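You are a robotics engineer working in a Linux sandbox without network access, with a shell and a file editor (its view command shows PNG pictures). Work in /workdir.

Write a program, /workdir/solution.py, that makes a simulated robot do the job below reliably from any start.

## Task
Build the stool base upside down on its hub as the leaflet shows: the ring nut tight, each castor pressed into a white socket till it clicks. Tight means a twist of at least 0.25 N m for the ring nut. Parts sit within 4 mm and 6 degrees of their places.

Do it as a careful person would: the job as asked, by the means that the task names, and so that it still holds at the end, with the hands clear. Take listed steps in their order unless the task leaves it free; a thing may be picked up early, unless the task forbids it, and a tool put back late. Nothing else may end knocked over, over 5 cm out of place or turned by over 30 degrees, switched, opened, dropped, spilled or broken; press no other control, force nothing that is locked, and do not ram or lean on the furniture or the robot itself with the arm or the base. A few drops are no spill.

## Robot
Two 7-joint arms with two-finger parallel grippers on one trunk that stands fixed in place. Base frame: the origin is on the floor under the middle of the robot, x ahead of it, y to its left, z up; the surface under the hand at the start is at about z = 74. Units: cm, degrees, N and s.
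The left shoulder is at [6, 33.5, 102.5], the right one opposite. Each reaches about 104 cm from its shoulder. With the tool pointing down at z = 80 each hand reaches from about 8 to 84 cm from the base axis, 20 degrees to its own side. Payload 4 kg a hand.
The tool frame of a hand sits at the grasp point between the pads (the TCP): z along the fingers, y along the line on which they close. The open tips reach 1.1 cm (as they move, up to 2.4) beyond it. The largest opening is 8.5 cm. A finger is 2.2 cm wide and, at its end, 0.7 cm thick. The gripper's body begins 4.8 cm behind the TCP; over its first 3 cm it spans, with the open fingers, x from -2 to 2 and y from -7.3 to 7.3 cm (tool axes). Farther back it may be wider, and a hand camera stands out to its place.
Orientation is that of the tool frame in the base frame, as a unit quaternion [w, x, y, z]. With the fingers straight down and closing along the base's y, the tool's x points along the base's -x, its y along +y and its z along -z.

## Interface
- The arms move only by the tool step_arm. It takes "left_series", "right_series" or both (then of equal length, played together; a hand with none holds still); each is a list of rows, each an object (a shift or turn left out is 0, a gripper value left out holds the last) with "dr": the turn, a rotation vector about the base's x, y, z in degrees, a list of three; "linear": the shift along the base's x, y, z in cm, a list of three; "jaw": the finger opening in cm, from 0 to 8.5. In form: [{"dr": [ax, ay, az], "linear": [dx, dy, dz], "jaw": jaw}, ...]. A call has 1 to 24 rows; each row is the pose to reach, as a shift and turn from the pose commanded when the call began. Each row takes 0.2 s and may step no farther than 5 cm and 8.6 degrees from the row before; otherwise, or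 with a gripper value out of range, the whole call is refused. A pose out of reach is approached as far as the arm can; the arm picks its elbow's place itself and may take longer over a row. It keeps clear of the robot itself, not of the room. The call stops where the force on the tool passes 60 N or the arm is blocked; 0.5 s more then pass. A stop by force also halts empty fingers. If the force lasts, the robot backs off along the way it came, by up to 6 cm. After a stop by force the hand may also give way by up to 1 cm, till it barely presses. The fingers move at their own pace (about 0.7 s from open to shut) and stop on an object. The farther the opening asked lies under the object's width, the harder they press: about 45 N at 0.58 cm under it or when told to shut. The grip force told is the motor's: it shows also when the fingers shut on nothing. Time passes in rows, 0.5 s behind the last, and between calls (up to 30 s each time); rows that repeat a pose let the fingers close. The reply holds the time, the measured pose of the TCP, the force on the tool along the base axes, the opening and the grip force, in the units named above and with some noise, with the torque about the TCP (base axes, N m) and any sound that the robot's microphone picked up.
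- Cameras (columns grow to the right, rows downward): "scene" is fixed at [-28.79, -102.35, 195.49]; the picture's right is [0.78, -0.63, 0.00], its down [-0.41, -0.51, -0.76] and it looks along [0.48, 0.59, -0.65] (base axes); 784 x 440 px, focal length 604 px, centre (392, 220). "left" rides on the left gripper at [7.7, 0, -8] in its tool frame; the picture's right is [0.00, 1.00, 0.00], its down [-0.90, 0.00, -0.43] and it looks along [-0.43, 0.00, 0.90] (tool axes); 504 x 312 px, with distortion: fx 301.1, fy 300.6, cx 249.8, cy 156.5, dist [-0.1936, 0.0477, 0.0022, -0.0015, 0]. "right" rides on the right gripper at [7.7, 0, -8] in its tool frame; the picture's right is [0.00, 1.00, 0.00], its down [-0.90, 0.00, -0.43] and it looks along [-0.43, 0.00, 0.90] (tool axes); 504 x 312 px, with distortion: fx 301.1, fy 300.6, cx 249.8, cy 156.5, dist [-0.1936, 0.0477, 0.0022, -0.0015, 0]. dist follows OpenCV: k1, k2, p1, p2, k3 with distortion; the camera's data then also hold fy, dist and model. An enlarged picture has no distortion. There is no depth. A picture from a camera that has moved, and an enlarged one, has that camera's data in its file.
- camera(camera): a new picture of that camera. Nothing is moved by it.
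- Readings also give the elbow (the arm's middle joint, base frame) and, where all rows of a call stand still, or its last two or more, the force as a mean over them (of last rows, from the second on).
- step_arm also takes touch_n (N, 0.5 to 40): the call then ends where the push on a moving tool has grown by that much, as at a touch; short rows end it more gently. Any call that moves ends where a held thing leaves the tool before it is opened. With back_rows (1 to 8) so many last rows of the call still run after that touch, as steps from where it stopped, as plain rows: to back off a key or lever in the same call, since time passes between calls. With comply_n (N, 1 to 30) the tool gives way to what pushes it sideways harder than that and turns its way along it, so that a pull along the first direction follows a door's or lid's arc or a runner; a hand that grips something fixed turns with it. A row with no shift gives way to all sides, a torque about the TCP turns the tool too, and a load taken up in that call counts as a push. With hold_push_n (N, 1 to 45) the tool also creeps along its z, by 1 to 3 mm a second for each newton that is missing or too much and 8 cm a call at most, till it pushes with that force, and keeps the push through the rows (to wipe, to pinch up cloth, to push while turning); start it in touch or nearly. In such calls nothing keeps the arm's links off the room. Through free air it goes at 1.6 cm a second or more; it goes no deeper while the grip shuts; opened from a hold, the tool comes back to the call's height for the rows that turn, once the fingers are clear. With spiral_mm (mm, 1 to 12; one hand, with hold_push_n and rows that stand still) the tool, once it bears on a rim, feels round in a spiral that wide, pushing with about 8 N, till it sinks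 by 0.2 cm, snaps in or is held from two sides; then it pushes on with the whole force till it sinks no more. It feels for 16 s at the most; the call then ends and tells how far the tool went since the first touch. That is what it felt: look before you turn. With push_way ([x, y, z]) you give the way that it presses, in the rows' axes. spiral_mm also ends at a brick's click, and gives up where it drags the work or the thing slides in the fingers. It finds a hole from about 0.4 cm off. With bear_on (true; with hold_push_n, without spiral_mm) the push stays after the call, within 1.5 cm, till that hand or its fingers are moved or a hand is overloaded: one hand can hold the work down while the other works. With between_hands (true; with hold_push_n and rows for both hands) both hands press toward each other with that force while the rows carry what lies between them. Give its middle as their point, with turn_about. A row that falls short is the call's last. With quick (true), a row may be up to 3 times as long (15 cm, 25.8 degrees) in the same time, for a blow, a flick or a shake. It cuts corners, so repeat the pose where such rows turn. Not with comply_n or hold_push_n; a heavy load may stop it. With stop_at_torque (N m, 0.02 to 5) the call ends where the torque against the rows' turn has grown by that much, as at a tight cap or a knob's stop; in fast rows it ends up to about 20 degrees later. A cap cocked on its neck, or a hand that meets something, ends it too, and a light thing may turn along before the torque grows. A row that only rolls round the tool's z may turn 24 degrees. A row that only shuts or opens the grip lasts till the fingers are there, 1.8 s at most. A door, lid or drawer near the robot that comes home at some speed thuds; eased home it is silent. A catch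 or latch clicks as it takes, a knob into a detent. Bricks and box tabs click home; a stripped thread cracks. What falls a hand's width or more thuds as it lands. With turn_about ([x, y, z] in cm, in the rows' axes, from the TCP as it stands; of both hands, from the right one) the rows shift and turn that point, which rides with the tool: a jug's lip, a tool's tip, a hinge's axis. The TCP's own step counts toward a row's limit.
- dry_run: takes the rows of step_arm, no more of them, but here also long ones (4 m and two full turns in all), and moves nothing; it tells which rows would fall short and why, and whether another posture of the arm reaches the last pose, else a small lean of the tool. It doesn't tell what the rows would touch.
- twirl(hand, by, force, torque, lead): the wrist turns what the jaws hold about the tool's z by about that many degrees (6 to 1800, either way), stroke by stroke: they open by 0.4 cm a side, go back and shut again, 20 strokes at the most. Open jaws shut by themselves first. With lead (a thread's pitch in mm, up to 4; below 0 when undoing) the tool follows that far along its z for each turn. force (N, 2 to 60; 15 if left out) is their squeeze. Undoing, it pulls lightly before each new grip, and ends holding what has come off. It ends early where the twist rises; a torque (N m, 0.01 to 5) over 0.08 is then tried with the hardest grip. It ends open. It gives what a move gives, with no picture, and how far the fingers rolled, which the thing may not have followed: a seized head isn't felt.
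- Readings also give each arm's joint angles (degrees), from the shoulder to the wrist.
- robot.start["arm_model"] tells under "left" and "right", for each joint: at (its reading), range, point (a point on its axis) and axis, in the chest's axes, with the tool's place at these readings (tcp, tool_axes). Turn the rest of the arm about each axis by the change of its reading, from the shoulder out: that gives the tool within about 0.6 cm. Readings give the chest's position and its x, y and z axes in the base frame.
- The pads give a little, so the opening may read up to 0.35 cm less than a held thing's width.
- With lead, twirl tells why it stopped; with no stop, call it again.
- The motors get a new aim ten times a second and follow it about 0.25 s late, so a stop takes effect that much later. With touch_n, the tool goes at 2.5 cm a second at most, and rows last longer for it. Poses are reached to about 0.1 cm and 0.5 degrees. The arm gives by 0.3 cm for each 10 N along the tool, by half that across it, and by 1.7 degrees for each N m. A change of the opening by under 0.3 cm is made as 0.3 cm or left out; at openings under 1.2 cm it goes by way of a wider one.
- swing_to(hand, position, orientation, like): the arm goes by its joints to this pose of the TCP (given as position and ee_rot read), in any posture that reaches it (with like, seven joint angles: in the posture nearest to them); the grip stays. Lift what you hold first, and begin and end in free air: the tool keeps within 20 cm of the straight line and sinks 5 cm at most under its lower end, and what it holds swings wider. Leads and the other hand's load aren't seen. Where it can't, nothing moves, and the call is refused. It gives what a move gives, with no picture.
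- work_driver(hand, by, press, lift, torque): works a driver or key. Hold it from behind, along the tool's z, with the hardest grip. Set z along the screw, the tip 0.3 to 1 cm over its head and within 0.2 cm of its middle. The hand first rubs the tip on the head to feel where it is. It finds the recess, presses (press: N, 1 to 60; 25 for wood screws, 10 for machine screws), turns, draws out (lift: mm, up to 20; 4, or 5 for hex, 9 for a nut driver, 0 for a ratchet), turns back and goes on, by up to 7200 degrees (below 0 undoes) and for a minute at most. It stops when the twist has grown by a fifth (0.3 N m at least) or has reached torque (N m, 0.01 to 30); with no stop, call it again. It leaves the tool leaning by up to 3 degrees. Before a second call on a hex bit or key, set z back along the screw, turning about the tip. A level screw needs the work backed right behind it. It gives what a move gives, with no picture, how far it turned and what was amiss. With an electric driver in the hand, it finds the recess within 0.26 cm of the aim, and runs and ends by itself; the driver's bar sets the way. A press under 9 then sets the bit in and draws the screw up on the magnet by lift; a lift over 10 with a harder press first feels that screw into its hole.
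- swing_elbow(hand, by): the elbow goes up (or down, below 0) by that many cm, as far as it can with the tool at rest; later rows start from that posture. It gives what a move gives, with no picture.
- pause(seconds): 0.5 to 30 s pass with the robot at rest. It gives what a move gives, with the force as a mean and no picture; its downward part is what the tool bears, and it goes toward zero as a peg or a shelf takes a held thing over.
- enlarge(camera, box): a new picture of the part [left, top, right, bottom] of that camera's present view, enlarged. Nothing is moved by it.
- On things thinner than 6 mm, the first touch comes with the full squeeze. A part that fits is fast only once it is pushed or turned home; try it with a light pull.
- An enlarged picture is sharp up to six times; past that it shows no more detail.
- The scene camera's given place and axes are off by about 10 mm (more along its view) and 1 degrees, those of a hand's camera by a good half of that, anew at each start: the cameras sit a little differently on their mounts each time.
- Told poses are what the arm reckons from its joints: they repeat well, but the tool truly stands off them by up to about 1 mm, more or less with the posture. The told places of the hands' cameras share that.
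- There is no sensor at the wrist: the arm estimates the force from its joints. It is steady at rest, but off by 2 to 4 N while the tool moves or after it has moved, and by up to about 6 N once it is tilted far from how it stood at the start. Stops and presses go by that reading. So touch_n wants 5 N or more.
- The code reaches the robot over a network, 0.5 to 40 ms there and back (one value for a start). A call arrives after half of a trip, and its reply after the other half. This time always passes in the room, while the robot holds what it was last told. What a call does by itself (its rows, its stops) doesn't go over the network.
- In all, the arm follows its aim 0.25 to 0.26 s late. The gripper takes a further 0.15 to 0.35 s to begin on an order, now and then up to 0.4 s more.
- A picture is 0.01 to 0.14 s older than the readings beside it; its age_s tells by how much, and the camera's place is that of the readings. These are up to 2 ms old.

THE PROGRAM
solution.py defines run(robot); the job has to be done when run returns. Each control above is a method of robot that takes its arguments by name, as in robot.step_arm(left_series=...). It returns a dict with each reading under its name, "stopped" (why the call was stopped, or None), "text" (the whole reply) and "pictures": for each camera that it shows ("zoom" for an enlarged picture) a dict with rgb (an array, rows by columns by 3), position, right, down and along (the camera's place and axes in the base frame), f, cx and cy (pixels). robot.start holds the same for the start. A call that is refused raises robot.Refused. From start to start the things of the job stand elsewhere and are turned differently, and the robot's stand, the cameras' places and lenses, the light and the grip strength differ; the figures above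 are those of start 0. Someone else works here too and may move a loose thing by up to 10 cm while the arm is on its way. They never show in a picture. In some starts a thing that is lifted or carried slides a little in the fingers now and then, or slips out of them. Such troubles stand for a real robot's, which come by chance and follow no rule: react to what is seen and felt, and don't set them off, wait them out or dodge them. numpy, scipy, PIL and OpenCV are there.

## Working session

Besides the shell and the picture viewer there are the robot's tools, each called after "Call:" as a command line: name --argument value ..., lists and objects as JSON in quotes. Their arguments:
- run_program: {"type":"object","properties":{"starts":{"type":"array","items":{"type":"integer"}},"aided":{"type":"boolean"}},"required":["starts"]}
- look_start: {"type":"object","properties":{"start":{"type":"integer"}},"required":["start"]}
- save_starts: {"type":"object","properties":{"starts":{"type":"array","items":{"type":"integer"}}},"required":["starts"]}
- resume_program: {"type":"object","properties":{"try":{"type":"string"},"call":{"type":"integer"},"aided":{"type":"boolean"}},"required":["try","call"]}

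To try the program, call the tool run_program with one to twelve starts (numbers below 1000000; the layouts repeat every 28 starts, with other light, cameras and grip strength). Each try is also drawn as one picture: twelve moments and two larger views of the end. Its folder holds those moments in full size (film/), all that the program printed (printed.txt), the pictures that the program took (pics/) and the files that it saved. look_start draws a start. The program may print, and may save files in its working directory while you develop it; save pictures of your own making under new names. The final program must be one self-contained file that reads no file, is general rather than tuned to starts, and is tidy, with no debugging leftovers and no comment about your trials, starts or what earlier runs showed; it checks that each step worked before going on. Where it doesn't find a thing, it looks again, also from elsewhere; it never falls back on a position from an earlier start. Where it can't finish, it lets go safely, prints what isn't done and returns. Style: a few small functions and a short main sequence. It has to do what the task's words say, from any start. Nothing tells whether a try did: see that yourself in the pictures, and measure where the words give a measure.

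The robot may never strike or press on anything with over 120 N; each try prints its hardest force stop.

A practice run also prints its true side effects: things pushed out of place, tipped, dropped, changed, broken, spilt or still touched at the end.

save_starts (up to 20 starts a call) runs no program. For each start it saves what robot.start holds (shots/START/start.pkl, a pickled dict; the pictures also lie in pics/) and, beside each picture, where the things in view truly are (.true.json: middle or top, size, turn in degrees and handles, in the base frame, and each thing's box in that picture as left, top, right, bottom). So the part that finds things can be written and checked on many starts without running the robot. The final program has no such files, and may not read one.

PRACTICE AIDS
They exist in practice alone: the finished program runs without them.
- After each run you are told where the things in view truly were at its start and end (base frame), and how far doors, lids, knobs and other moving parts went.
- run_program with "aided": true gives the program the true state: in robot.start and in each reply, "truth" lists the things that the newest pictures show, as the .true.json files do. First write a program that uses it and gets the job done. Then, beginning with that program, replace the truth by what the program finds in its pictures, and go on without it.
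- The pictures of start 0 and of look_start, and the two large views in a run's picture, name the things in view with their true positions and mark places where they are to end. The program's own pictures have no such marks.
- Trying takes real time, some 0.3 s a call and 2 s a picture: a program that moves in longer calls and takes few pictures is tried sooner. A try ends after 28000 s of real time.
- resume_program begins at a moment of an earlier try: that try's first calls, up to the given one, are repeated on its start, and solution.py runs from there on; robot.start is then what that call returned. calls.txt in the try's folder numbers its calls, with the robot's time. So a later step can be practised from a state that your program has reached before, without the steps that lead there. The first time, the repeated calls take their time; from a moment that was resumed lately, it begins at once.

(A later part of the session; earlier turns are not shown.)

```bash
cd /workdir && cat src/40_view.py src/45_find.py
```

```text
# ---------------------------------------------------------------- pictures

MARGIN = 32         # pixels of padding round the tables of a view


def colours_at(image, pixels):
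    return cv2.remap(image, *np.float32(pixels).transpose(2, 0, 1), cv2.INTER_LINEAR, borderMode=cv2.BORDER_REPLICATE)


class View:
    """What a hand's camera shows, joined from enlarged pictures, with the fingers masked."""

    def __init__(self, hand, tiles):
        self.hand, self.tool, self.gap = hand, hand.pose, hand.gap
        self.screens = [(fingers(round(self.gap, 1)), self.tool)]
        self.told = frame(tiles[0]["position"], [tiles[0][key] for key in ("right", "down", "along")])
        self.f = tiles[0]["f"]
        corners = np.array([(np.array([(0, 0), t["rgb"].shape[1::-1]]) - (t["cx"], t["cy"])) * self.f / t["f"] for t in tiles])
        self.centre = -corners[:, 0].min(0) - 0.5
        self.size = np.round(corners[:, 1].max(0) - corners[:, 0].min(0)).astype(int)
        rgb, shown = np.zeros((*self.size[::-1], 3), np.float32), np.zeros(self.size[::-1], bool)
        for tile in tiles:
            scale = self.f / tile["f"]
            warp = np.c_[scale * np.eye(2), self.centre - scale * (np.array([tile["cx"], tile["cy"]]) - 0.5)]
            part = cv2.warpAffine(np.dstack([tile["rgb"], np.ones(tile["rgb"].shape[:2])]).astype(np.float32), warp, self.size)
            new, part = part[..., 3] > 0.99, part[..., :3]
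            both = shown & new & (part.min(2) > 15)
            rgb[new] = part[new] * (np.median(rgb[both] / part[both]) if both.any() else 1)
            shown |= new
        self.image = cv2.GaussianBlur(np.sqrt(rgb * 255), (0, 0), 1)
        self.shown = cv2.erode(shown.astype(np.uint8), np.ones((9, 9)), borderValue=0)
        self.clear, self.tables = self.shown.copy(), {}
        for piece in finger_corners(self.gap):
            outline = cv2.convexHull(self.pixels(put(inv(self.camera) @ self.tool, piece)).astype(np.int32))
            cv2.fillConvexPoly(self.clear, outline, 0)
            cv2.polylines(self.clear, [outline], True, 0, int(self.f / 50))

    @property
    def camera(self):
        return self.told @ self.hand.mount

    def pixels(self, seen):
        """The pixels of points in the camera's frame."""
        return seen[..., :2] / np.maximum(seen[..., 2:], 1) * self.f + self.centre

    def project(self, T, edges):
        """For edge samples in the frame T: their pixels, the ways across them in the picture, and their places for the camera."""
        M = inv(self.camera) @ T
        seen = put(M, edges[:, :3])
        return self.pixels(seen), unit(np.cross(edges[:, 3:6] @ M[:3, :3].T, seen)[:, :2]), seen

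    def sample(self, picture, points):
        """What a map of the view holds at these points of the room, and which of them are in clear sight."""
        u, v = np.clip(self.pixels(put(inv(self.camera), points)), 0, self.size - 1).astype(int).T
        return picture[v, u], self.clear[v, u] > 0

    def table(self, level):
        """Maps, at 1 / 2**level size, of the evidence in per cent for an edge in each of eight directions."""
        if level not in self.tables:
            image, fine = self.image, max(level - 2, 0)
            for _ in range(fine):
                image = cv2.pyrDown(image)
            gx, gy = (cv2.Sobel(image, -1, *k) / 8 for k in ((1, 0), (0, 1)))
            xx, yy, xy = (gx * gx).sum(2), (gy * gy).sum(2), (gx * gy).sum(2)
            way, strength = np.arctan2(2 * xy, xx - yy) / 2, (xx + yy) / (xx + yy + 40)
            step = 2 ** (level - fine)
            edges = np.array([cv2.GaussianBlur(cv2.dilate(strength * np.cos(way - k * np.pi / 8) ** 8, np.ones((step + 1,) * 2))
                                               [::step, ::step], (0, 0), 0.7) for k in range(8)])
            evidence = (edges - edges.mean(0) - 0.04) * self.clear[::2 ** level, ::2 ** level]
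            self.tables[level] = np.pad(np.int8(np.round(100 * evidence)), ((0, 0), (MARGIN, MARGIN), (MARGIN, MARGIN)))
        return self.tables[level]

    def lookup(self, seen, ways, tolerance):
        """The table for a tolerance in cm, its scale, and where in it edges at these places of the camera's frame fall."""
        level = int(np.clip(np.round(np.log2(tolerance * self.f / norm(seen[0].mean(0)))), 1, 5))
        table = self.table(level)
        u, v = np.moveaxis(self.pixels(seen) / 2 ** level + MARGIN + 0.5, -1, 0).astype(int)
        return table, 2 ** level, np.ravel_multi_index((ways, v, u), table.shape, mode="clip")

    def nearest_edges(self, at, across, reach):
        """From each pixel, how far along its line the likeliest edge is, and how clear that is."""
        steps = np.arange(-reach - 2, reach + 3)
        line = at[:, None] + across[:, None] * steps[:, None]
        profile = sum(colours_at(self.image, line + aside * across[:, None, ::-1] * (1, -1)) for aside in (-1.5, 0, 1.5))
        slope = norm(profile[:, 2:] - profile[:, :-2], axis=2) / 6
        a, b, c = slope[:, :-2], slope[:, 1:-1], slope[:, 2:]
        off = steps[2:-2] + np.clip((a - c) / np.minimum(2 * (a - 2 * b + c), -1e-6), -0.5, 0.5)
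        strength = np.where((b >= a) & (b >= c) & (b > 1.5), b / (b + 5), 0)
        best = np.arange(len(at)), (strength * np.exp(-(off / (0.7 * reach)) ** 2)).argmax(1)
        return off[best], strength[best]


# ---------------------------------------------------------------- finding things

@lru_cache(None)
def template(shape, sight):
    """Evenly spread samples (place, direction, length) of the outline that is seen from one side."""
    spacing = shape.radius / 25
    seen = shape.outline(shape.middle + 30 * SIGHTS[sight], spacing)
    picked = np.append(seen, 0)[np.linspace(0, len(seen) - 1, 96).astype(int)]
    return np.float32(np.c_[shape.edges[picked, :6], np.full(96, shape.edges[seen, 12].clip(spacing).sum() / 96)])


def directions(along, seen):
    """Which of the eight directions in the picture edges have that run along these ways at these places of a camera's frame."""
    across = np.cross(along, seen)
    return np.round(np.arctan2(across[..., 1], across[..., 0]) * (8 / np.pi)).astype(int) % 8


def lookups(shape, poses, view, tolerance, stride=1):
    """A view's table at this tolerance, its scale, where in it the samples of each pose fall, and their weight."""
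    M = inv(view.camera) @ poses
    middle, turn = put(M, shape.middle), M[:, :3, :3].transpose(0, 2, 1)
    sights, which = np.unique((-np.einsum("nij,nj->ni", turn, middle) @ SIGHTS.T).argmax(1), return_inverse=True)
    samples = np.array([template(shape, sight)[::stride] for sight in sights])[which]
    seen = put(M, samples[..., :3])
    return *view.lookup(seen, directions(samples[..., 3:6] @ turn, seen), tolerance), samples[:, 0, 6] * stride


def rate(shape, poses, views, tolerance):
    """The evidence for each pose in the views."""
    found = [lookups(shape, poses, view, tolerance) for view in views]
    return sum(table.take(index).sum(1) * weight for table, _, index, weight in found)


def scan(shape, turns, places, views, tolerance):
    """The evidence for each of the turns at each place."""
    evidence = np.zeros((len(places), len(turns)), np.float32)
    cell = min(norm(view.camera[:3, 3] - places.mean(0)) for view in views) / 6
    cells = np.unique((places - places.min(0)) // cell, axis=0, return_inverse=True)[1].ravel()
    for k in range(cells.max() + 1):
        group = np.flatnonzero(cells == k)
        middle = places[group].mean(0)
        for view in views:
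            pixels = view.pixels(put(inv(view.camera), np.vstack([middle, places[group]])))
            if (abs(pixels[0] / view.size - 0.5) < 0.6).all():
                table, scale, index, weight = lookups(shape, pose(middle) @ turns, view, tolerance, 2)
                shifts = np.round((pixels[1:] - pixels[0]) / scale).astype(int) @ (1, table.shape[2])
                shifts, which = np.unique(shifts, return_inverse=True)
                evidence[group] += np.array([table.take(index + shift, mode="clip").sum(1) * weight for shift in shifts])[which]
    return evidence


def settle(shape, poses, views, tolerance, plausible=lambda poses: 1):
    """The best pose that a random search finds round the given ones."""
    for size in tolerance * np.geomspace(1.3, 0.4, 5):
        poses = poses[np.argsort(-rate(shape, poses, views, size) * plausible(poses))[:8]]
        steps = random.normal(size=(2, 240, 3)) * random.uniform(0.2, 1, (2, 240, 1)) * size
        steps[:, :8] = 0
        poses = poses[np.arange(240) % len(poses)] @ pose(shape.middle) @ pose(steps[0], steps[1] * 110 / shape.radius) @ pose(-shape.middle)
    return poses[np.argmax(rate(shape, poses, views, 0.4 * tolerance) * plausible(poses))]


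def in_line(view, point, radius, things):
    """Those of the things that may hide a ball round a point."""
    eye = view.camera[:3, 3]
    middles = np.reshape([put(T, shape.middle) for shape, T in things], (-1, 3)) - eye
    along = np.clip(middles @ unit(point - eye), 0, norm(point - eye))
    return [thing for thing, off in zip(things, norm(middles - np.outer(along, unit(point - eye)), axis=1)) if off < radius + thing[0].radius]


def visible_edges(shape, T, view, others, spacing=None):
    """The samples of a shape's edges that are in the picture and hidden by nothing known."""
    eye = view.camera[:3, 3]
    local_eye = put(inv(T), eye)
    edges = shape.edges[shape.outline(local_eye, spacing or max(3 * norm(local_eye - shape.middle) / view.f, shape.radius / 45))]
    u, v = np.clip(view.pixels(put(inv(view.camera) @ T, edges[:, :3])), 0, view.size - 1).astype(int).T
    edges = edges[view.shown[v, u] > 0]
    for other, place in [] if others is None else in_line(view, put(T, shape.middle), shape.radius, [*view.screens, *others]):
        edges = edges[~other.hides(put(inv(place) @ T, edges[:, :3]), put(inv(place), eye), 0.05)]
    return edges


def fit(shape, T, views, others=(), reach=0.25, trust=(1, 1, 1, 10, 10, 10), axes=np.eye(4)):
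    """Draw a pose onto the edges of the views; also gives the share of its outline that lies on edges.

    The trust tells how far off it may be, in cm and degrees, along and about the given axes."""
    prior, axes = T, np.kron(np.eye(2), axes[:3, :3])
    stiffness = axes @ np.diag(1 / np.square(trust)) @ axes.T
    for turn, span in enumerate(reach * 0.7 ** np.arange(7)):
        if turn % 4 == 0:
            samples = [(view, edges) for view in views if len(edges := visible_edges(shape, T, view, others)) > 5]
        middle = put(T, shape.middle)
        H, g = stiffness.copy(), stiffness @ np.r_[put(prior, shape.middle) - middle, turn_between(T, prior)]
        hits = []
        for view, edges in samples:
            at, across, seen = view.project(T, edges)
            pixel = seen[:, 2] / view.f
            steps = max(3, int(span / pixel.mean()))
            off, strength = view.nearest_edges(at, across, steps)
            normal = np.c_[across, -np.sum(across * seen[:, :2], 1) / seen[:, 2]] @ view.camera[:3, :3].T
            J = np.c_[normal, np.radians(np.cross(put(T, edges[:, :3]) - middle, normal))]
            weight = strength / (1 + (off / (0.3 * steps)) ** 2) ** 2 / (pixel + 0.04) ** 2
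            H, g = H + J.T @ (J * weight[:, None]), g + J.T @ (weight * off * pixel)
            hits += list((abs(off) < np.maximum(1.3, 0.04 / pixel)) & (strength > 0.3))
        step = np.linalg.solve(H, g)
        T = pose(step[:3]) @ turned_about(T, middle, step[3:])
    return T, float(sum(hits)) / (len(hits) + 5)


def best(fits):
    return max(fits, key=lambda found: found[1])


def track(shape, T, views, others, trust, axes=np.eye(4)):
    """Like fit, but first searches at random all round the pose, two or three times as far as it is trusted."""
    trust, middle, guides = np.array(trust, float), put(T, shape.middle), []
    for view in views:
        if len(edges := visible_edges(shape, T, view, others)) > 5:
            edges, M = edges[::len(edges) // 100 + 1], inv(view.camera) @ T
            guides.append((view, edges[:, :3], directions(edges[:, 3:6] @ M[:3, :3].T, put(M, edges[:, :3]))))
    steps, spread = np.zeros((1, 6)), max(*trust[:3], *np.radians(trust[3:]) * shape.radius / 2)
    for size in np.geomspace(1.3, 0.07 / spread, 6):
        steps = np.vstack([steps, steps[np.arange(700) % len(steps)] + random.normal(size=(700, 6)) * size])
        poses = pose(middle) @ pose((steps * trust)[:, :3] @ axes[:3, :3].T, (steps * trust)[:, 3:] @ axes[:3, :3].T) @ pose(-middle) @ T
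        evidence = -0.6 * len(guides) * np.sum(steps ** 2, 1)
        for view, points, ways in guides:
            table, _, index = view.lookup(put(inv(view.camera) @ poses, points), ways, 0.55 * size * spread)
            evidence += table.take(index).mean(1)
        order = np.argsort(-evidence)[:30]
        steps = steps[order]
    return best(fit(shape, start, views, others, reach, trust, axes) for start, reach in ((poses[order[0]], 0.12), (T, 0.3)))


def aligned(view, shape, T, others, trust=0.2):
    """A view shifted so that it shows a shape just at this pose, if it shows it at all."""
    seen, support = track(shape, T, [view], others, (trust, trust, trust, 0.1, 0.1, 0.1))
    view = copy(view)
    if support > 0.4:
        view.told = pose((T - seen)[:3, 3]) @ view.told
    return view


def lattice(low, high, step):
    return np.stack(np.meshgrid(*[np.arange(a, b + 1e-6, step) for a, b in zip(low, high)]), -1).reshape(-1, 3)


def pads_seen(view):
    """The middle of the finger pads in a view's camera frame, or None where they don't stand out."""
    pads = Shape(*map(hull, finger_corners(view.gap)[::4]))
    fits = [fit(pads, view.tool @ pose(shift * Z), [view], None, 0.2, (1, 1, 1, 0.3, 0.3, 0.3)) for shift in (-0.3, 0, 0.3)]
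    T, support = best(fits)
    return put(inv(view.camera), T[:3, 3]) if support > 0.7 else None


def calibrate(hub, sightings):
    """Set the cameras' mounts so that the sightings (view, pose) of the hub and of the pads agree; gives the hub's pose."""
    hands = list({view.hand: None for view, _ in sightings})
    hubs, pads = [(view, inv(view.camera) @ T) for view, T in sightings], []

    def unpack(x):
        return hub @ pose(x[:3], (0, 0, x[3])), dict(zip(hands, (pose(m[:3], m[3:]) for m in x[4:].reshape(-1, 6))))

    def errors(x):
        (true_hub, mounts), rows = unpack(x), [x[4:] / 0.6]
        for view, seen in hubs:
            T = view.told @ mounts[view.hand] @ seen
            rows += [(T - true_hub)[:3, 3] / 0.06, turn_between(true_hub, T) / 0.25]
        return np.concatenate(rows + [(put(view.told @ mounts[view.hand], seen) - view.tool[:3, 3]) / 0.05 for view, seen in pads])
    for first in (True, False):
        hub, mounts = unpack(least_squares(errors, np.zeros(4 + 6 * len(hands)), loss="soft_l1").x)
        for hand in hands:
            hand.mount = mounts[hand]
        pads = [(view, seen) for view, _ in hubs if first and (seen := pads_seen(view)) is not None]
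    return hub


def about(point, turns):
    return pose(point) @ turns @ pose(-np.asarray(point))


def clearance(points, things, limit=3.0):
    """The distance, up to a limit, from each point to the nearest of the things (shape, pose)."""
    flat = points.reshape(-1, 3)
    gaps, low, high = np.full(len(flat), float(limit)), flat.min(0), flat.max(0)
    for shape, T in things:
        middle = put(T, shape.middle)
        if norm(middle - np.clip(middle, low, high)) < shape.radius + limit:
            local = put(inv(T), flat)
            near = np.flatnonzero(((local > shape.low - limit) & (local < shape.high + limit)).all(1))
            gaps[near] = np.minimum(gaps[near], shape.distance(local[near]))
    return gaps.reshape(points.shape[:-1])


def plausible(shape, poses, things):
    """A factor that is 1 for poses that rest on the things, and less for those that reach into them or float."""
    gap = clearance(put(poses, shape.skin[::1 if len(poses) == 1 else 4]), things, 1).min(1)
    gap = np.minimum(gap, clearance(put(poses, shape.corners), things, 1).min(1))
    return np.clip(np.minimum(1.3 + 1.5 * gap, 1.15 - 0.4 * gap), 0.01, 1)


STEM_LINE = np.outer(np.linspace(-1.7, -0.2, 6), Z)
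STEM_TURNS = about(WHEEL, spin(X, [0, 180])[:, None] @ spin(Y, np.arange(0, 360, 3)))


def gleam(poses, views):
    """How much of a thin bright streak the views show along the stem of a castor in each pose."""
    total, points = 0, put(poses, STEM_LINE).reshape(-1, 3)
    for view in views:
        eye = view.camera[:3, 3]
        size = int(0.45 * view.f / norm(eye - points.mean(0)))
        dot = cv2.getStructuringElement(cv2.MORPH_ELLIPSE, (2 * size + 1,) * 2)
        streaks = cv2.morphologyEx(view.image.mean(2), cv2.MORPH_TOPHAT, dot)
        bright, clear = view.sample(cv2.blur(np.minimum(streaks, 40), (size + 1,) * 2), points)
        way = unit(eye - points)[:, None] * np.arange(0.5, 7, 0.3)[:, None]
        local = put(inv(poses[0]), (points[:, None] + way).reshape(-1, 3)).reshape(way.shape) - WHEEL
        hidden = ((np.hypot(local[..., 0], local[..., 2]) < 2.1) & (abs(local[..., 1]) < 2.2)).any(1)
        total = total + ((bright - 3) * (clear & ~hidden)).reshape(len(poses), -1).mean(1)
    return total / len(views)


def stem_guesses(T, views, things, hub):
    """A castor, either way round, turned about its axle till its stem is in a hole of the rails or where the views show it."""
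    for poses in T @ STEM_TURNS:
        to_hole = norm(put(poses, -2.1 * Z)[:, None] - put(hub, RAIL_HOLES), axis=-1).min(1)
        gap = clearance(put(poses, STEM_LINE), things, 2).min(1)
        likely = (gleam(poses, views) + 3) * np.interp(gap, (0.05, 0.3, 0.5, 0.8), (0, 1, 1, 0.7))
        yield poses[to_hole.argmin() if to_hole.min() < 0.55 else likely.argmax()]


def stem_evidence(poses, views, things):
    """For a castor in each pose, how many cm of the outline of its stem the views show, less those they belie."""
    evidence = np.zeros(len(poses))
    for view in views:
        axle = put(poses[0], WHEEL)
        others, step = in_line(view, axle, 5, things) + [(WHEELS, poses[0])], 0.06 * view.f / norm(view.camera[:3, 3] - axle)
        image = cv2.GaussianBlur(view.image, (0, 0), 0.4 * step)
        for i, T in enumerate(poses):
            if len(edges := visible_edges(STEM, T, view, others, 0.15)):
                at, across, _ = view.project(T, edges)
                along = across[:, ::-1] * (1, -1)
                colours = colours_at(image, at[:, None] + step * np.stack([across, -across, along, -along], 1))
                over, by = norm(colours[:, ::2] - colours[:, 1::2], axis=2).T
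                evidence[i] += 0.15 * np.sum((over - by) / (over + by + 10) - 0.2)
    return evidence


def with_stem(T, views, things):
    """A castor turned about its axle, or end for end, if close views clearly show its stem elsewhere."""
    poses, views = (T @ STEM_TURNS).reshape(-1, 4, 4), [aligned(view, WHEELS, T, things) for view in views]
    sunk = np.maximum(0.25 - clearance(put(poses, STEM_LINE), things, 1).min(1), 0)
    evidence = stem_evidence(poses, views, things) - 4 * sunk
    if evidence.max() < evidence[0] + 0.8:
        return T
    return fit(CASTOR.shape, poses[evidence.argmax()], views, things, 0.12, (0.1, 0.1, 0.1, 2, 2, 2))[0]


def tidied(kind, T):
    """A socket that seems to stand nearly upright does so quite; a lying one, being round, is taken to lie on its -y side."""
    if kind is not SOCKET:
        return T
    if abs(T[2, 2]) > 0.9:
        return turned_about(T, put(T, kind.shape.middle), np.degrees(np.cross(T[:3, 2], Z * np.sign(T[2, 2]))))
    return T @ spin(Z, -np.degrees(np.arctan2(T[2, 0], T[2, 1])))


def polish(kind, poses, views, things, hub):
    """The best fit near the given poses, and its support."""
    shape, tolerance = kind.shape, kind.tolerance
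    fits = [fit(shape, settle(shape, poses, views, tolerance), views, things, 0.6 * tolerance)]
    if kind is CASTOR and fits[0][1] > 0.35:
        fits = [fit(shape, T, views, things, 0.12, (1, 1, 1, 2, 2, 2)) for T in stem_guesses(fits[0][0], views, things, hub)]
    return best((T, support * plausible(shape, T[None], things)[0]) for T, support in fits)


def colour_maps(kind, views, hub):
    """For each view that has the board in it: the view, and where it shows the kind's colour as judged against the board's."""
    for view in views:
        board, clear = view.sample(view.image, put(hub, lattice((-18, -43, BOARD), (21, 43, BOARD), 1)))
        if clear.sum() > 40:
            r, g, b = np.moveaxis(2 * np.log((view.image + 1) / np.percentile(board[clear], 60, axis=0)), 2, 0)
            yield view, np.float32(kind.colour((r + g + b) / 3, r - b, r - g))


def coloured(kind, points, maps):
    """Which of the points have the kind's colour close by in most views."""
    votes, voters = np.zeros(len(points)), np.zeros(len(points))
    for view, match in maps:
        size = int(1.3 * kind.shape.radius.clip(0, 3.5) * view.f / norm(view.camera[:3, 3] - points, axis=1).min())
        match, clear = view.sample(cv2.blur(match, (size, size)), points)
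        votes, voters = votes + (match > 0.08) * clear, voters + clear
    return votes > 0.6 * voters


def colour_share(kind, T, maps):
    """How much of a part at this pose has the kind's colour in the views."""
    match, clear = np.hstack([view.sample(match, put(T, kind.shape.skin)) for view, match in maps])
    return match @ clear / (clear.sum() + 1)


def search(kind, views, low, high, things, hub):
    """Yields the fits of a kind in a region, roughly the likeliest first; what the caller adds to the things is left out."""
    shape = kind.shape
    places = lattice((*low[:2], hub[2, 3] + TABLE), high, 1.5 * kind.tolerance)
    middles = places + put(kind.turns[0], shape.middle)
    maps = list(colour_maps(kind, views, hub))
    keep = np.flatnonzero(coloured(kind, middles, maps))
    keep = keep[clearance(middles[keep], things, shape.radius + 1) < shape.radius + 0.5] if len(keep) else keep
    if not len(keep):
        return
    places, middles, evidence = places[keep], middles[keep], scan(shape, kind.turns, places[keep], views, kind.tolerance)
    peaks = evidence.max(1) / (1 + sum(view.sample(view.clear, middles)[1] for view in views))
    while True:
        peaks[clearance(middles, things, 1) < -0.2] = 0
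        if peaks.max() <= 0:
            return
        near = np.flatnonzero(norm(places[:, :2] - places[peaks.argmax(), :2], axis=1) < 0.3 * shape.radius + 0.8)
        seeing = [view for view in views if (abs(view.pixels(put(inv(view.camera), middles[peaks.argmax()])) / view.size - 0.5) < 0.5).all()]
        poses, value = pose(places[near[evidence[near].argmax(0)]]) @ kind.turns, evidence[near].max(0)
        fits = []
        for rest in range(kind.rests.max() + 1):
            left = kind.rests == rest
            for _ in range(2):
                if left.any() and seeing and not any(support > 0.72 for _, support in fits):
                    first = np.flatnonzero(left)[value[left].argmax()]
                    alike = left & (np.einsum("nij,ij->n", poses[:, :3, :3], poses[first, :3, :3]) > 2.5)
                    fits.append(polish(kind, poses[alike], seeing, things, hub))
                    left &= ~alike
        peaks[near] = 0
        fits = [found for found in fits if all(other is not shape or norm(put(T, shape.middle) - put(found[0], shape.middle)) > 1.3
                                               for other, T in things)]
        if fits:
            yield best(fits)


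def hub_near(view, low, high, yaws):
    """The best fit of the hub in a region."""
    places, turns = lattice(low, high, 0.6), spin(Z, yaws)
    evidence, fits = scan(HUB, turns, places, [view], 0.45), []
    while len(fits) < 4 and evidence.max() > 0:
        order = np.argsort(-evidence.max(1))[:8]
        poses = pose(places[order]) @ turns[evidence[order].argmax(1)]
        fits.append(fit(HUB, settle(HUB, poses, [view], 0.35), [view]))
        evidence[norm(places - places[order[0]], axis=1) < 4] = 0
    return best(fits + [(None, 0)])
```

```bash
cd /workdir && cat src/60_bench.py
```

```text
# ---------------------------------------------------------------- the bench and what lies on it

class Part:
    def __init__(self, kind, shape, T):
        self.kind, self.shape, self.pose = kind, shape, T
        self.in_hand, self.fitted = None, False

    @property
    def middle(self):
        return put(self.pose, self.shape.middle)

    def sits_at(self, T, within=0.4):
        return norm((self.pose - T)[:3, 3]) < within and angle(self.pose[:3, 2], T[:3, 2]) < 5


Plan = namedtuple("Plan", "cost hand part grip goal")
HINDRANCE, TIGHT = 25, 0.08     # the cost of moving a part out of the way; the least room for the fingers


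class Bench:
    def __init__(self, robot):
        self.hands = [Hand(robot, "left"), Hand(robot, "right")]
        self.parts, self.fixed, self.bounds = [], [], []
        self.hub = self.hub_part = None
        self.ghosts = []        # parts that weren't what or where they seemed
        self.setbacks = 0       # how often the present step has failed; with each the choice of grips varies more

    def other(self, hand):
        return self.hands[hand is self.hands[0]]

    def loose(self, *kinds):
        return [part for part in self.parts if part.kind in (kinds or KINDS) and not part.fitted and part.in_hand is None]

    def fitted(self, kind):
        return [part for part in self.parts if part.kind is kind and part.fitted]

    def forget(self, part):
        self.parts.remove(part)
        self.ghosts.append(part)

    def vacancies(self, kind):
        """The empty seats of a kind, as (the part that bears it, the pose on that), the farthest first."""
        bases = self.fitted(kind.base) if kind.base else [self.hub_part]
        return [(base, seat) for base in sorted(bases, key=lambda base: -base.middle[0]) for seat in kind.seats
                if all(norm((part.pose - base.pose @ seat)[:3, 3]) > 2 for part in self.fitted(kind))]

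    def things(self, *but):
        """All that stands or lies on the bench, as (shape, pose)."""
        things = self.fixed + [(part.shape, part.pose) for part in self.parts if part.in_hand is None]
        return [(shape, T) for shape, T in things if all(T is not part.pose for part in but)]

    def obstacles(self, hand, *but):
        return self.things(*but) + self.bounds + [(ELBOW_ROOM, self.other(hand).post)]

    def park(self, hand):
        if norm(hand.pose - hand.post) > 1:
            hand.travel(hand.post, self.things() + self.bounds)
            hand.jaw(8.5)

    def go(self, hand, T, sink=0.0):
        """Send the other hand to its post, and this one to a pose."""
        self.park(self.other(hand))
        hand.travel(T, self.obstacles(hand), sink)

    def face(self, hand, point, distance, heading, slant):
        """Turn an empty hand's camera on a point; a heading above 0 looks outward on the hand's own side."""
        self.go(hand, hand.viewpoint(point, distance, heading * hand.side, slant, self.obstacles(hand)))
        hand.jaw(8.5)
        return hand

    # ------------------------------------------------------------ looking

    def find_hub(self):
        for hand, x, y in ((0, 64, 3), (1, 64, -8), (0, 62, 20), (1, 62, -22)):
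            view = self.face(self.hands[hand], np.array([x, y, SURFACE]), 44, 180, 5).look()
            T, support = hub_near(view, (45, -35, SURFACE - TABLE - 0.9), (90, 35, SURFACE - TABLE + 1), np.arange(-36, 36, 8))
            if support > 0.55:
                return self.set_hub(pose(T[:3, 3], turn_between(pose(), T) * Z))
        raise Trouble("the hub wasn't found")

    def set_hub(self, hub):
        self.hub, self.hub_part = hub, Part(None, HUB, hub)
        self.fixed = [(shape, hub @ T) for shape, T in JIG] + [(HUB, hub)]
        self.bounds = [(shape, hub @ T) for shape, T in SURROUNDINGS]

    def calibrate(self):
        """Calibrate both cameras on the hub, and choose the posts from which they watch it."""
        at, sightings = self.hub[:3, 3], []
        for hand, (heading, slant) in product(self.hands, ((-200, 8), (-100, 22), (-25, 42))):
            view = self.face(hand, at, 28, heading, slant).look()
            T, support = hub_near(view, at - 1.8, at + 1.9, turn_between(pose(), self.hub)[2:])
            sightings += [(view, T)] * (support > 0.55)
        if any(sum(view.hand is hand for view, _ in sightings) < 2 for hand in self.hands):
            raise Trouble("the hub wasn't seen well enough")
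        self.set_hub(calibrate(self.hub, sightings))
        for hand in self.hands:
            hand.post = hand.viewpoint(at + 2 * Z, 57, -72 * hand.side, 56, self.bounds)

    def survey(self):
        """Find the hub and the parts."""
        self.find_hub()
        self.calibrate()
        at = self.hub[:3, 3]
        views = [self.face(hand, at + (x, y * hand.side, -3), 42, heading, slant).look() for hand in self.hands[::-1]
                 for x, y, heading, slant in ((-5, 32, -25, 30), (-2, 36, 70, 30), (-1, 42, 180, 5), (-1, 17, 180, 5))]
        for kind in KINDS:
            self.spot(kind, views, at + (-25, -62, 0), at + (24, 55, TABLE + kind.rise))
        for hand in self.hands[::-1]:
            self.park(hand)
        for hand in self.hands:
            view = hand.look(at, 7)
            hand.drift = aligned(view, HUB, self.hub, self.things(self.hub_part), 0.3).told @ inv(view.told)

    def spot(self, kind, views, low, high):
        """Add the missing parts of a kind that the views show in a region."""
        def missing():
            return kind.count - sum(part.kind is kind for part in self.parts)
        things = self.things()
        for T, support in islice(search(kind, views, low, high, things, self.hub), 2 * missing() + 8 if missing() else 0):
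            part = Part(kind, kind.shape, tidied(kind, T))
            if support > 0.48 + 0.05 * sum(ghost.kind is kind and norm(ghost.middle - part.middle) < 2 for ghost in self.ghosts):
                self.parts.append(part)
                things.append((kind.shape, T))
            if not missing():
                return

    def look_round(self, point):
        """Look afresh at what lies round a point; parts that have found their seats by themselves count as fitted."""
        spot = np.r_[point[:2], self.hub[2, 3] + BOARD]
        hand = self.hands[int(spot[1] < self.hub[1, 3] / 2)]
        views = [self.face(hand, spot, 38, heading, slant).look() for heading, slant in ((-30, 30), (60, 30), (180, 5))]
        for part in self.loose():
            if norm(part.middle - spot) < 15 and not self.inspect(part, views, 0.45):
                self.forget(part)
        for kind in KINDS:
            self.spot(kind, views, spot - (19, 19, 0), spot + (19, 19, 7.5))
        for part in self.loose(LEG, PLATE, SOCKET):
            part.fitted = any(part.sits_at(base.pose @ seat, 0.6) for base, seat in self.vacancies(part.kind))

    def look_for(self, kind, near):
        """Look round a place, and then farther and farther from it, till a further part of a kind is found."""
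        spots = put(self.hub, lattice((-12, -48, BOARD), (12, 48, BOARD), 24))
        count = sum(part.kind is kind for part in self.parts)
        for spot in [near, *spots[np.argsort(norm(spots - near, axis=1))]]:
            self.look_round(spot)
            if sum(part.kind is kind for part in self.parts) > count:
                return
        raise Trouble(f"a {kind.name} is missing")

    def sight(self, hand, point, radius):
        """Close views of a point from the working hand, and from the other one at its post."""
        near, far = hand.look(point, radius), self.other(hand).look(point, radius)
        far.screens += [*near.screens, (WRIST, hand.pose)]
        far.told = far.hand.drift @ far.told
        return [near, far]

    def inspect(self, part, views, least):
        """Bring a part's pose up to date; tells whether the views show it there."""
        starts = tidied(part.kind, part.pose) @ spin(Z, [0, -15, 15, 30] if part.kind is NUT else [0])
        T, support = best(track(part.shape, start, views, self.things(part), part.kind.trust) for start in starts)
        if support > least:
            part.pose = T
        return support > least

    def register(self, base, views, part, T):
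        """The views aligned on the base for a part at the pose T; the base's pose, unless it is the hub, is brought up to date."""
        things = self.things(base, part) + [(part.shape, T)]
        if base is not self.hub_part:
            seen, support = track(base.shape, base.pose, views, things, (0.3, 0.3, 0.12, 0.1, 0.1, 0.1))
            base.pose = seen if support > 0.4 else base.pose
        return [aligned(view, base.shape, base.pose, things, 0.15) for view in views]

    def in_fingers(self, hand, views):
        """Bring up to date how the held part, which may slide or turn, sits between the pads; tells whether the views show it."""
        part, things, trust = hand.held, self.things(), np.array([0.35, 0.15, 0.35, 1.5, 5, 1.5])
        T, pads = hand.pose @ part.in_hand, put(hand.pose, (tip_reach(hand.gap) - 0.6) * Z)
        fits = [track(part.shape, T, views, things, trust, hand.pose)]
        if fits[0][1] < 0.65:
            fits += [track(part.shape, turned_about(T, pads, turn * hand.pose[:3, 1]), views, things, trust * (2, 1, 2, 1, 1, 1), hand.pose)
                     for turn in (-40, -25, -12, 0, 12, 25, 40)]
        T, support = best(fits)
        if support > 0.48:
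            part.in_hand = inv(hand.pose) @ (with_stem(T, views, things) if part.kind is CASTOR else T)
        return support > 0.48

    # ------------------------------------------------------------ planning

    def in_the_way(self, points, margin, *but):
        return [part for part in self.loose() if part not in but and clearance(points, [(part.shape, part.pose)], margin + 0.1).min() < margin]

    def covers(self, part, T):
        """The loose parts that lie over a part at a pose."""
        return self.in_the_way(put(raised(T, np.arange(1, 5)), part.shape.skin), 0, part)

    def blockers(self, part, goal):
        return self.in_the_way(put(goal, part.shape.skin), 1, part)

    def hindrances(self, plan):
        """The loose parts that have to go before a plan can be carried out."""
        _, hand, part, grip, goal = plan
        points = np.vstack([hand.sweep(part.pose @ grip.pose, grip), hand.sweep(goal @ grip.held, grip)])
        return self.covers(part, part.pose) + self.blockers(part, goal) + self.in_the_way(points, TIGHT, part)

    def crowding(self, hand, part, T, grip):
        """The cost of the lack of room for a grip on a part, with the tool at a pose."""
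        points, hindrances = hand.sweep(T, grip), []
        room = clearance(points, self.obstacles(hand, part), 1.5).min()
        if room < TIGHT and (hindrances := self.in_the_way(points, TIGHT, part)):
            room = clearance(points, self.obstacles(hand, part, *hindrances), 1.5).min()
        return 0.6 / room - 0.4 + HINDRANCE * len(hindrances) if room >= TIGHT else np.inf

    def picks(self, part, start, firm=True):
        """The ways (cost, hand, grip) to take hold of a part that lies at a pose."""
        grips = [grip for grip in part.kind.grips if grip.firm >= firm]
        poses, covered, found = start @ np.array([grip.pose for grip in grips]), HINDRANCE * len(self.covers(part, start)), []
        for hand in self.hands:
            costs = hand.effort(poses) + 8 * poses[:, 2, 1] ** 2 + [grip.cost for grip in grips]
            costs, easy = costs + random.uniform(0, 1.5 * self.setbacks, len(grips)), 0
            for i in np.argsort(costs)[:250]:
                if costs[i] < np.inf and easy < 70 and (crowding := self.crowding(hand, part, poses[i], grips[i])) < np.inf:
                    found.append((costs[i] + crowding + covered, hand, grips[i]))
                    easy += crowding < HINDRANCE
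        return found

    def plans(self, part, picks, goals, goal_costs=0):
        """Yields for each goal that a part can be brought to the easiest way to do so, the easiest goal first."""
        queue, met = [], set()
        for hand in self.hands:
            if own := [k for k, pick in enumerate(picks) if pick[1] is hand]:
                costs = hand.effort(goals @ np.array([picks[k][2].held for k in own])[:, None]) + goal_costs
                queue += [(picks[own[k]][0] + costs[k, g], own[k], g, False) for k, g in zip(*np.nonzero(costs < np.inf))]
        queue = sorted(queue)[:1500]
        while queue:
            cost, k, g, checked = heappop(queue)
            _, hand, grip = picks[k]
            if g not in met and not checked:
                heappush(queue, (cost + self.crowding(hand, part, goals[g] @ grip.held, grip), k, g, True))
            elif g not in met and cost < np.inf:
                met.add(g)
                yield Plan(cost, hand, part, grip, goals[g])

    def plan(self, part, start, goals):
        costs = [HINDRANCE * len(self.blockers(part, goal)) for goal in goals]
        return next(self.plans(part, self.picks(part, start), goals, costs), None)

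    def handiest(self, hand, goals, goal_costs=0):
        """The goal that the held part is most easily brought to as it is held."""
        part, held = hand.held, inv(hand.held.in_hand)
        grip = Grip(held, held, hand.gap, hand.gap + PLAY, 0, True)
        for plan in self.plans(part, [(0, hand, grip)], goals, goal_costs):
            if self.crowding(hand, part, plan.goal @ held, grip) < HINDRANCE:
                return plan.goal
        raise Trouble(f"the {part.kind.name} can't be brought to its place as it is held")

    def free_places(self, part):
        """Poses, with their costs, in which a part can be put down on the board clear of all else and of the stool."""
        stands, stand_costs = part.kind.stands, part.kind.stand_costs
        if part.in_hand is not None:
            anyhow = resting(part.shape, [pose(turn=turn_between(pose(), DOWN @ part.in_hand))], 30)
            stands, stand_costs = np.vstack([stands, anyhow]), np.r_[stand_costs, np.full(len(anyhow), 20)]
        taken = self.things(part)[1:] + self.bounds + [(LEG.shape, seat) for seat in self.hub @ SEATS]
        spots, chosen, poses, costs = put(self.hub, lattice((-15, -39, BOARD), (12, 40, BOARD), 3)), [], [], []
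        far = norm(spots - put(self.hub, (-14, 0, 0)), axis=1) + 6 * (9 - clearance(spots, taken, 9))
        for spot in spots[np.argsort(far)]:
            if len(chosen) < 5 and all(norm(spot - other) > 10 for other in chosen):
                points = put(pose(spot) @ stands, part.shape.skin[::3])
                inside = (abs(put(inv(self.hub), points)[..., :2] - (1.3, 0)) < (20, 44)).all((1, 2))
                if (free := inside & (clearance(points, taken).min(1) > 1.5)).any():
                    chosen.append(spot)
                    poses.extend(pose(spot) @ stands[free])
                    costs.extend(stand_costs[free])
        return np.reshape(poses, (-1, 4, 4)), np.array(costs)

    # ------------------------------------------------------------ handling

    def grab(self, plan):
        """Pick a part up as planned, unless a close look shows that it lies otherwise."""
        _, hand, part, grip, _ = plan
        expected = part.pose
        self.go(hand, raised(part.pose @ grip.pose, HOVER), HOVER)
        hand.jaw(8.5)
        views = self.sight(hand, part.middle, part.shape.radius + 1)
        if not self.inspect(part, views[:1], 0.53):
            self.forget(part)
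            self.look_for(part.kind, part.middle)
            return False
        if part.kind is CASTOR:
            part.pose = with_stem(part.pose, views, self.things(part))
        T = part.pose @ grip.pose
        if norm(turn_between(expected, part.pose)) > 12 or clearance(hand.sweep(T, grip), self.things(part)).min() < 0:
            return False
        hand.jaw(grip.opening)
        hand.reach(raised(T, 3.5), 0.15)
        hand.move(T, 0.5, touch_n=12)
        if norm((hand.pose - T)[:3, 3]) > 0.4:
            raise Trouble(f"the fingers met something over the {part.kind.name}")
        hand.jaw(0)
        if abs(hand.gap - grip.width) > (0.35 if grip.firm and grip.opening < grip.width + PLAY + 0.1 else 0.9):
            hand.jaw(grip.opening)
            raise Trouble(f"the {part.kind.name} wasn't caught")
        hand.held, hand.clicked, part.in_hand = part, False, inv(grip.held)
        hand.reach(raised(T, HOVER), pace=1)
        return True

    def let_go(self, hand):
        part, hand.held = hand.held, None
        part.pose, part.in_hand = hand.pose @ part.in_hand, None
        hand.jaw(hand.gap + PLAY)

    def put_down(self, hand, goal):
        """Lay the held part down at a goal or, if it proves to sit otherwise in the fingers, at any free place."""
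        part, expected = hand.held, hand.held.in_hand
        self.go(hand, raised(goal @ inv(expected), 4), 4)
        self.in_fingers(hand, self.sight(hand, put(hand.pose @ expected, part.shape.middle), part.shape.radius + 1.5))
        if norm(turn_between(expected, part.in_hand)) > 12:
            goal = self.handiest(hand, *self.free_places(part))
            self.go(hand, raised(goal @ inv(part.in_hand), 4), 4)
        hand.move(raised(goal @ inv(part.in_hand), -0.1), 0.3, touch_n=10)
        self.let_go(hand)
        hand.reach(raised(hand.pose, HOVER))

    def set_aside(self, part, goals=None, depth=2):
        """Move a part, or what hinders that, to a free place, if it may be to one from which it is easily brought to a goal."""
        def total(plan):
            onward = goals is not None and self.plan(part, plan.goal, goals)
            return plan.cost + (onward.cost if onward else 50)
        plans = self.plans(part, self.picks(part, part.pose, False), *self.free_places(part))
        if not (plan := min(islice(plans, 1 if goals is None else 24), key=total, default=None)):
            return False
        if hindrances := self.hindrances(plan):
            return depth > 0 and any(self.set_aside(other, None, depth - 1) for other in hindrances)
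        if self.grab(plan):
            self.put_down(plan.hand, plan.goal)
        return True

    def fetch(self, kind, goals):
        """Take up a part of a kind in a grip that suits one of the goals, first moving it or other parts as needed."""
        for _ in range(10):
            if not self.loose(kind):
                self.look_for(kind, self.hub[:3, 3])
            parts = self.loose(kind)
            plan = min(filter(None, (self.plan(part, part.pose, goals) for part in parts)), key=lambda plan: plan.cost, default=None)
            hindrances = self.hindrances(plan) if plan else []
            if plan and not hindrances:
                if self.grab(plan):
                    return plan
            elif not any(self.set_aside(part, goals if part in parts else None) for part in hindrances + parts):
                for part in parts:
                    self.forget(part)
                break
        raise Trouble(f"no {kind.name} could be picked up")

    def line_up(self, hand, base, seats, height):
        """Bring the held part to a height over one of its seats in the base's frame, going by both cameras; gives that seat."""
        part, seat = hand.held, None
        for _ in range(7):
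            if fresh := seat is None:
                seat = inv(base.pose) @ self.handiest(hand, base.pose @ seats)
                self.go(hand, raised(base.pose @ seat @ inv(part.in_hand), height + 2.5), height + 2.5)
            expected, goal = hand.pose @ part.in_hand, base.pose @ seat
            views = self.sight(hand, (expected + goal)[:3, 3] / 2, min(part.shape.radius, 4.5) + 2 + 1.5 * fresh)
            if not self.in_fingers(hand, self.register(base, views, part, expected)):
                raise Trouble(f"the {part.kind.name} can't be made out in the fingers")
            T = hand.pose @ part.in_hand
            if norm(turn_between(expected, T)) > 12:
                seat = None
                continue
            if part.kind is not LEG:
                seat = seat @ spin(Z, turn_between(pose(), inv(goal) @ T)[2])
            goal = base.pose @ seat
            hand.reach(raised(goal @ inv(part.in_hand), height), 0.15)
            if not fresh and norm((T - goal)[:2, 3]) + norm(turn_between(T, goal)) / 10 < 0.3:
                return seat
        raise Trouble(f"the {part.kind.name} couldn't be lined up")

    def release(self, hand):
        """Lift a hand off its work and put down what it still holds; gives the part that it has lost, if any."""
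        hand.call("pause", seconds=1)
        if lost := hand.gap < 1 and hand.held:
            self.let_go(hand)
            self.parts.remove(lost)
        if hand.pose[2, 3] < TRAVEL_HEIGHT - 2:
            hand.move(raised(hand.pose, HOVER), 0.5, touch_n=20)
        if hand.held:
            self.put_down(hand, self.handiest(hand, *self.free_places(hand.held)))
        return lost

    def recover(self):
        """After a trouble: empty the hands, and look afresh where they were at work and for what they have lost."""
        for hand in self.hands:
            place, at_work = hand.pose[:3, 3], hand.held or hand.pose[2, 3] < TRAVEL_HEIGHT
            if lost := self.release(hand):
                self.look_for(lost.kind, place)
            elif at_work:
                self.look_round(place)
```

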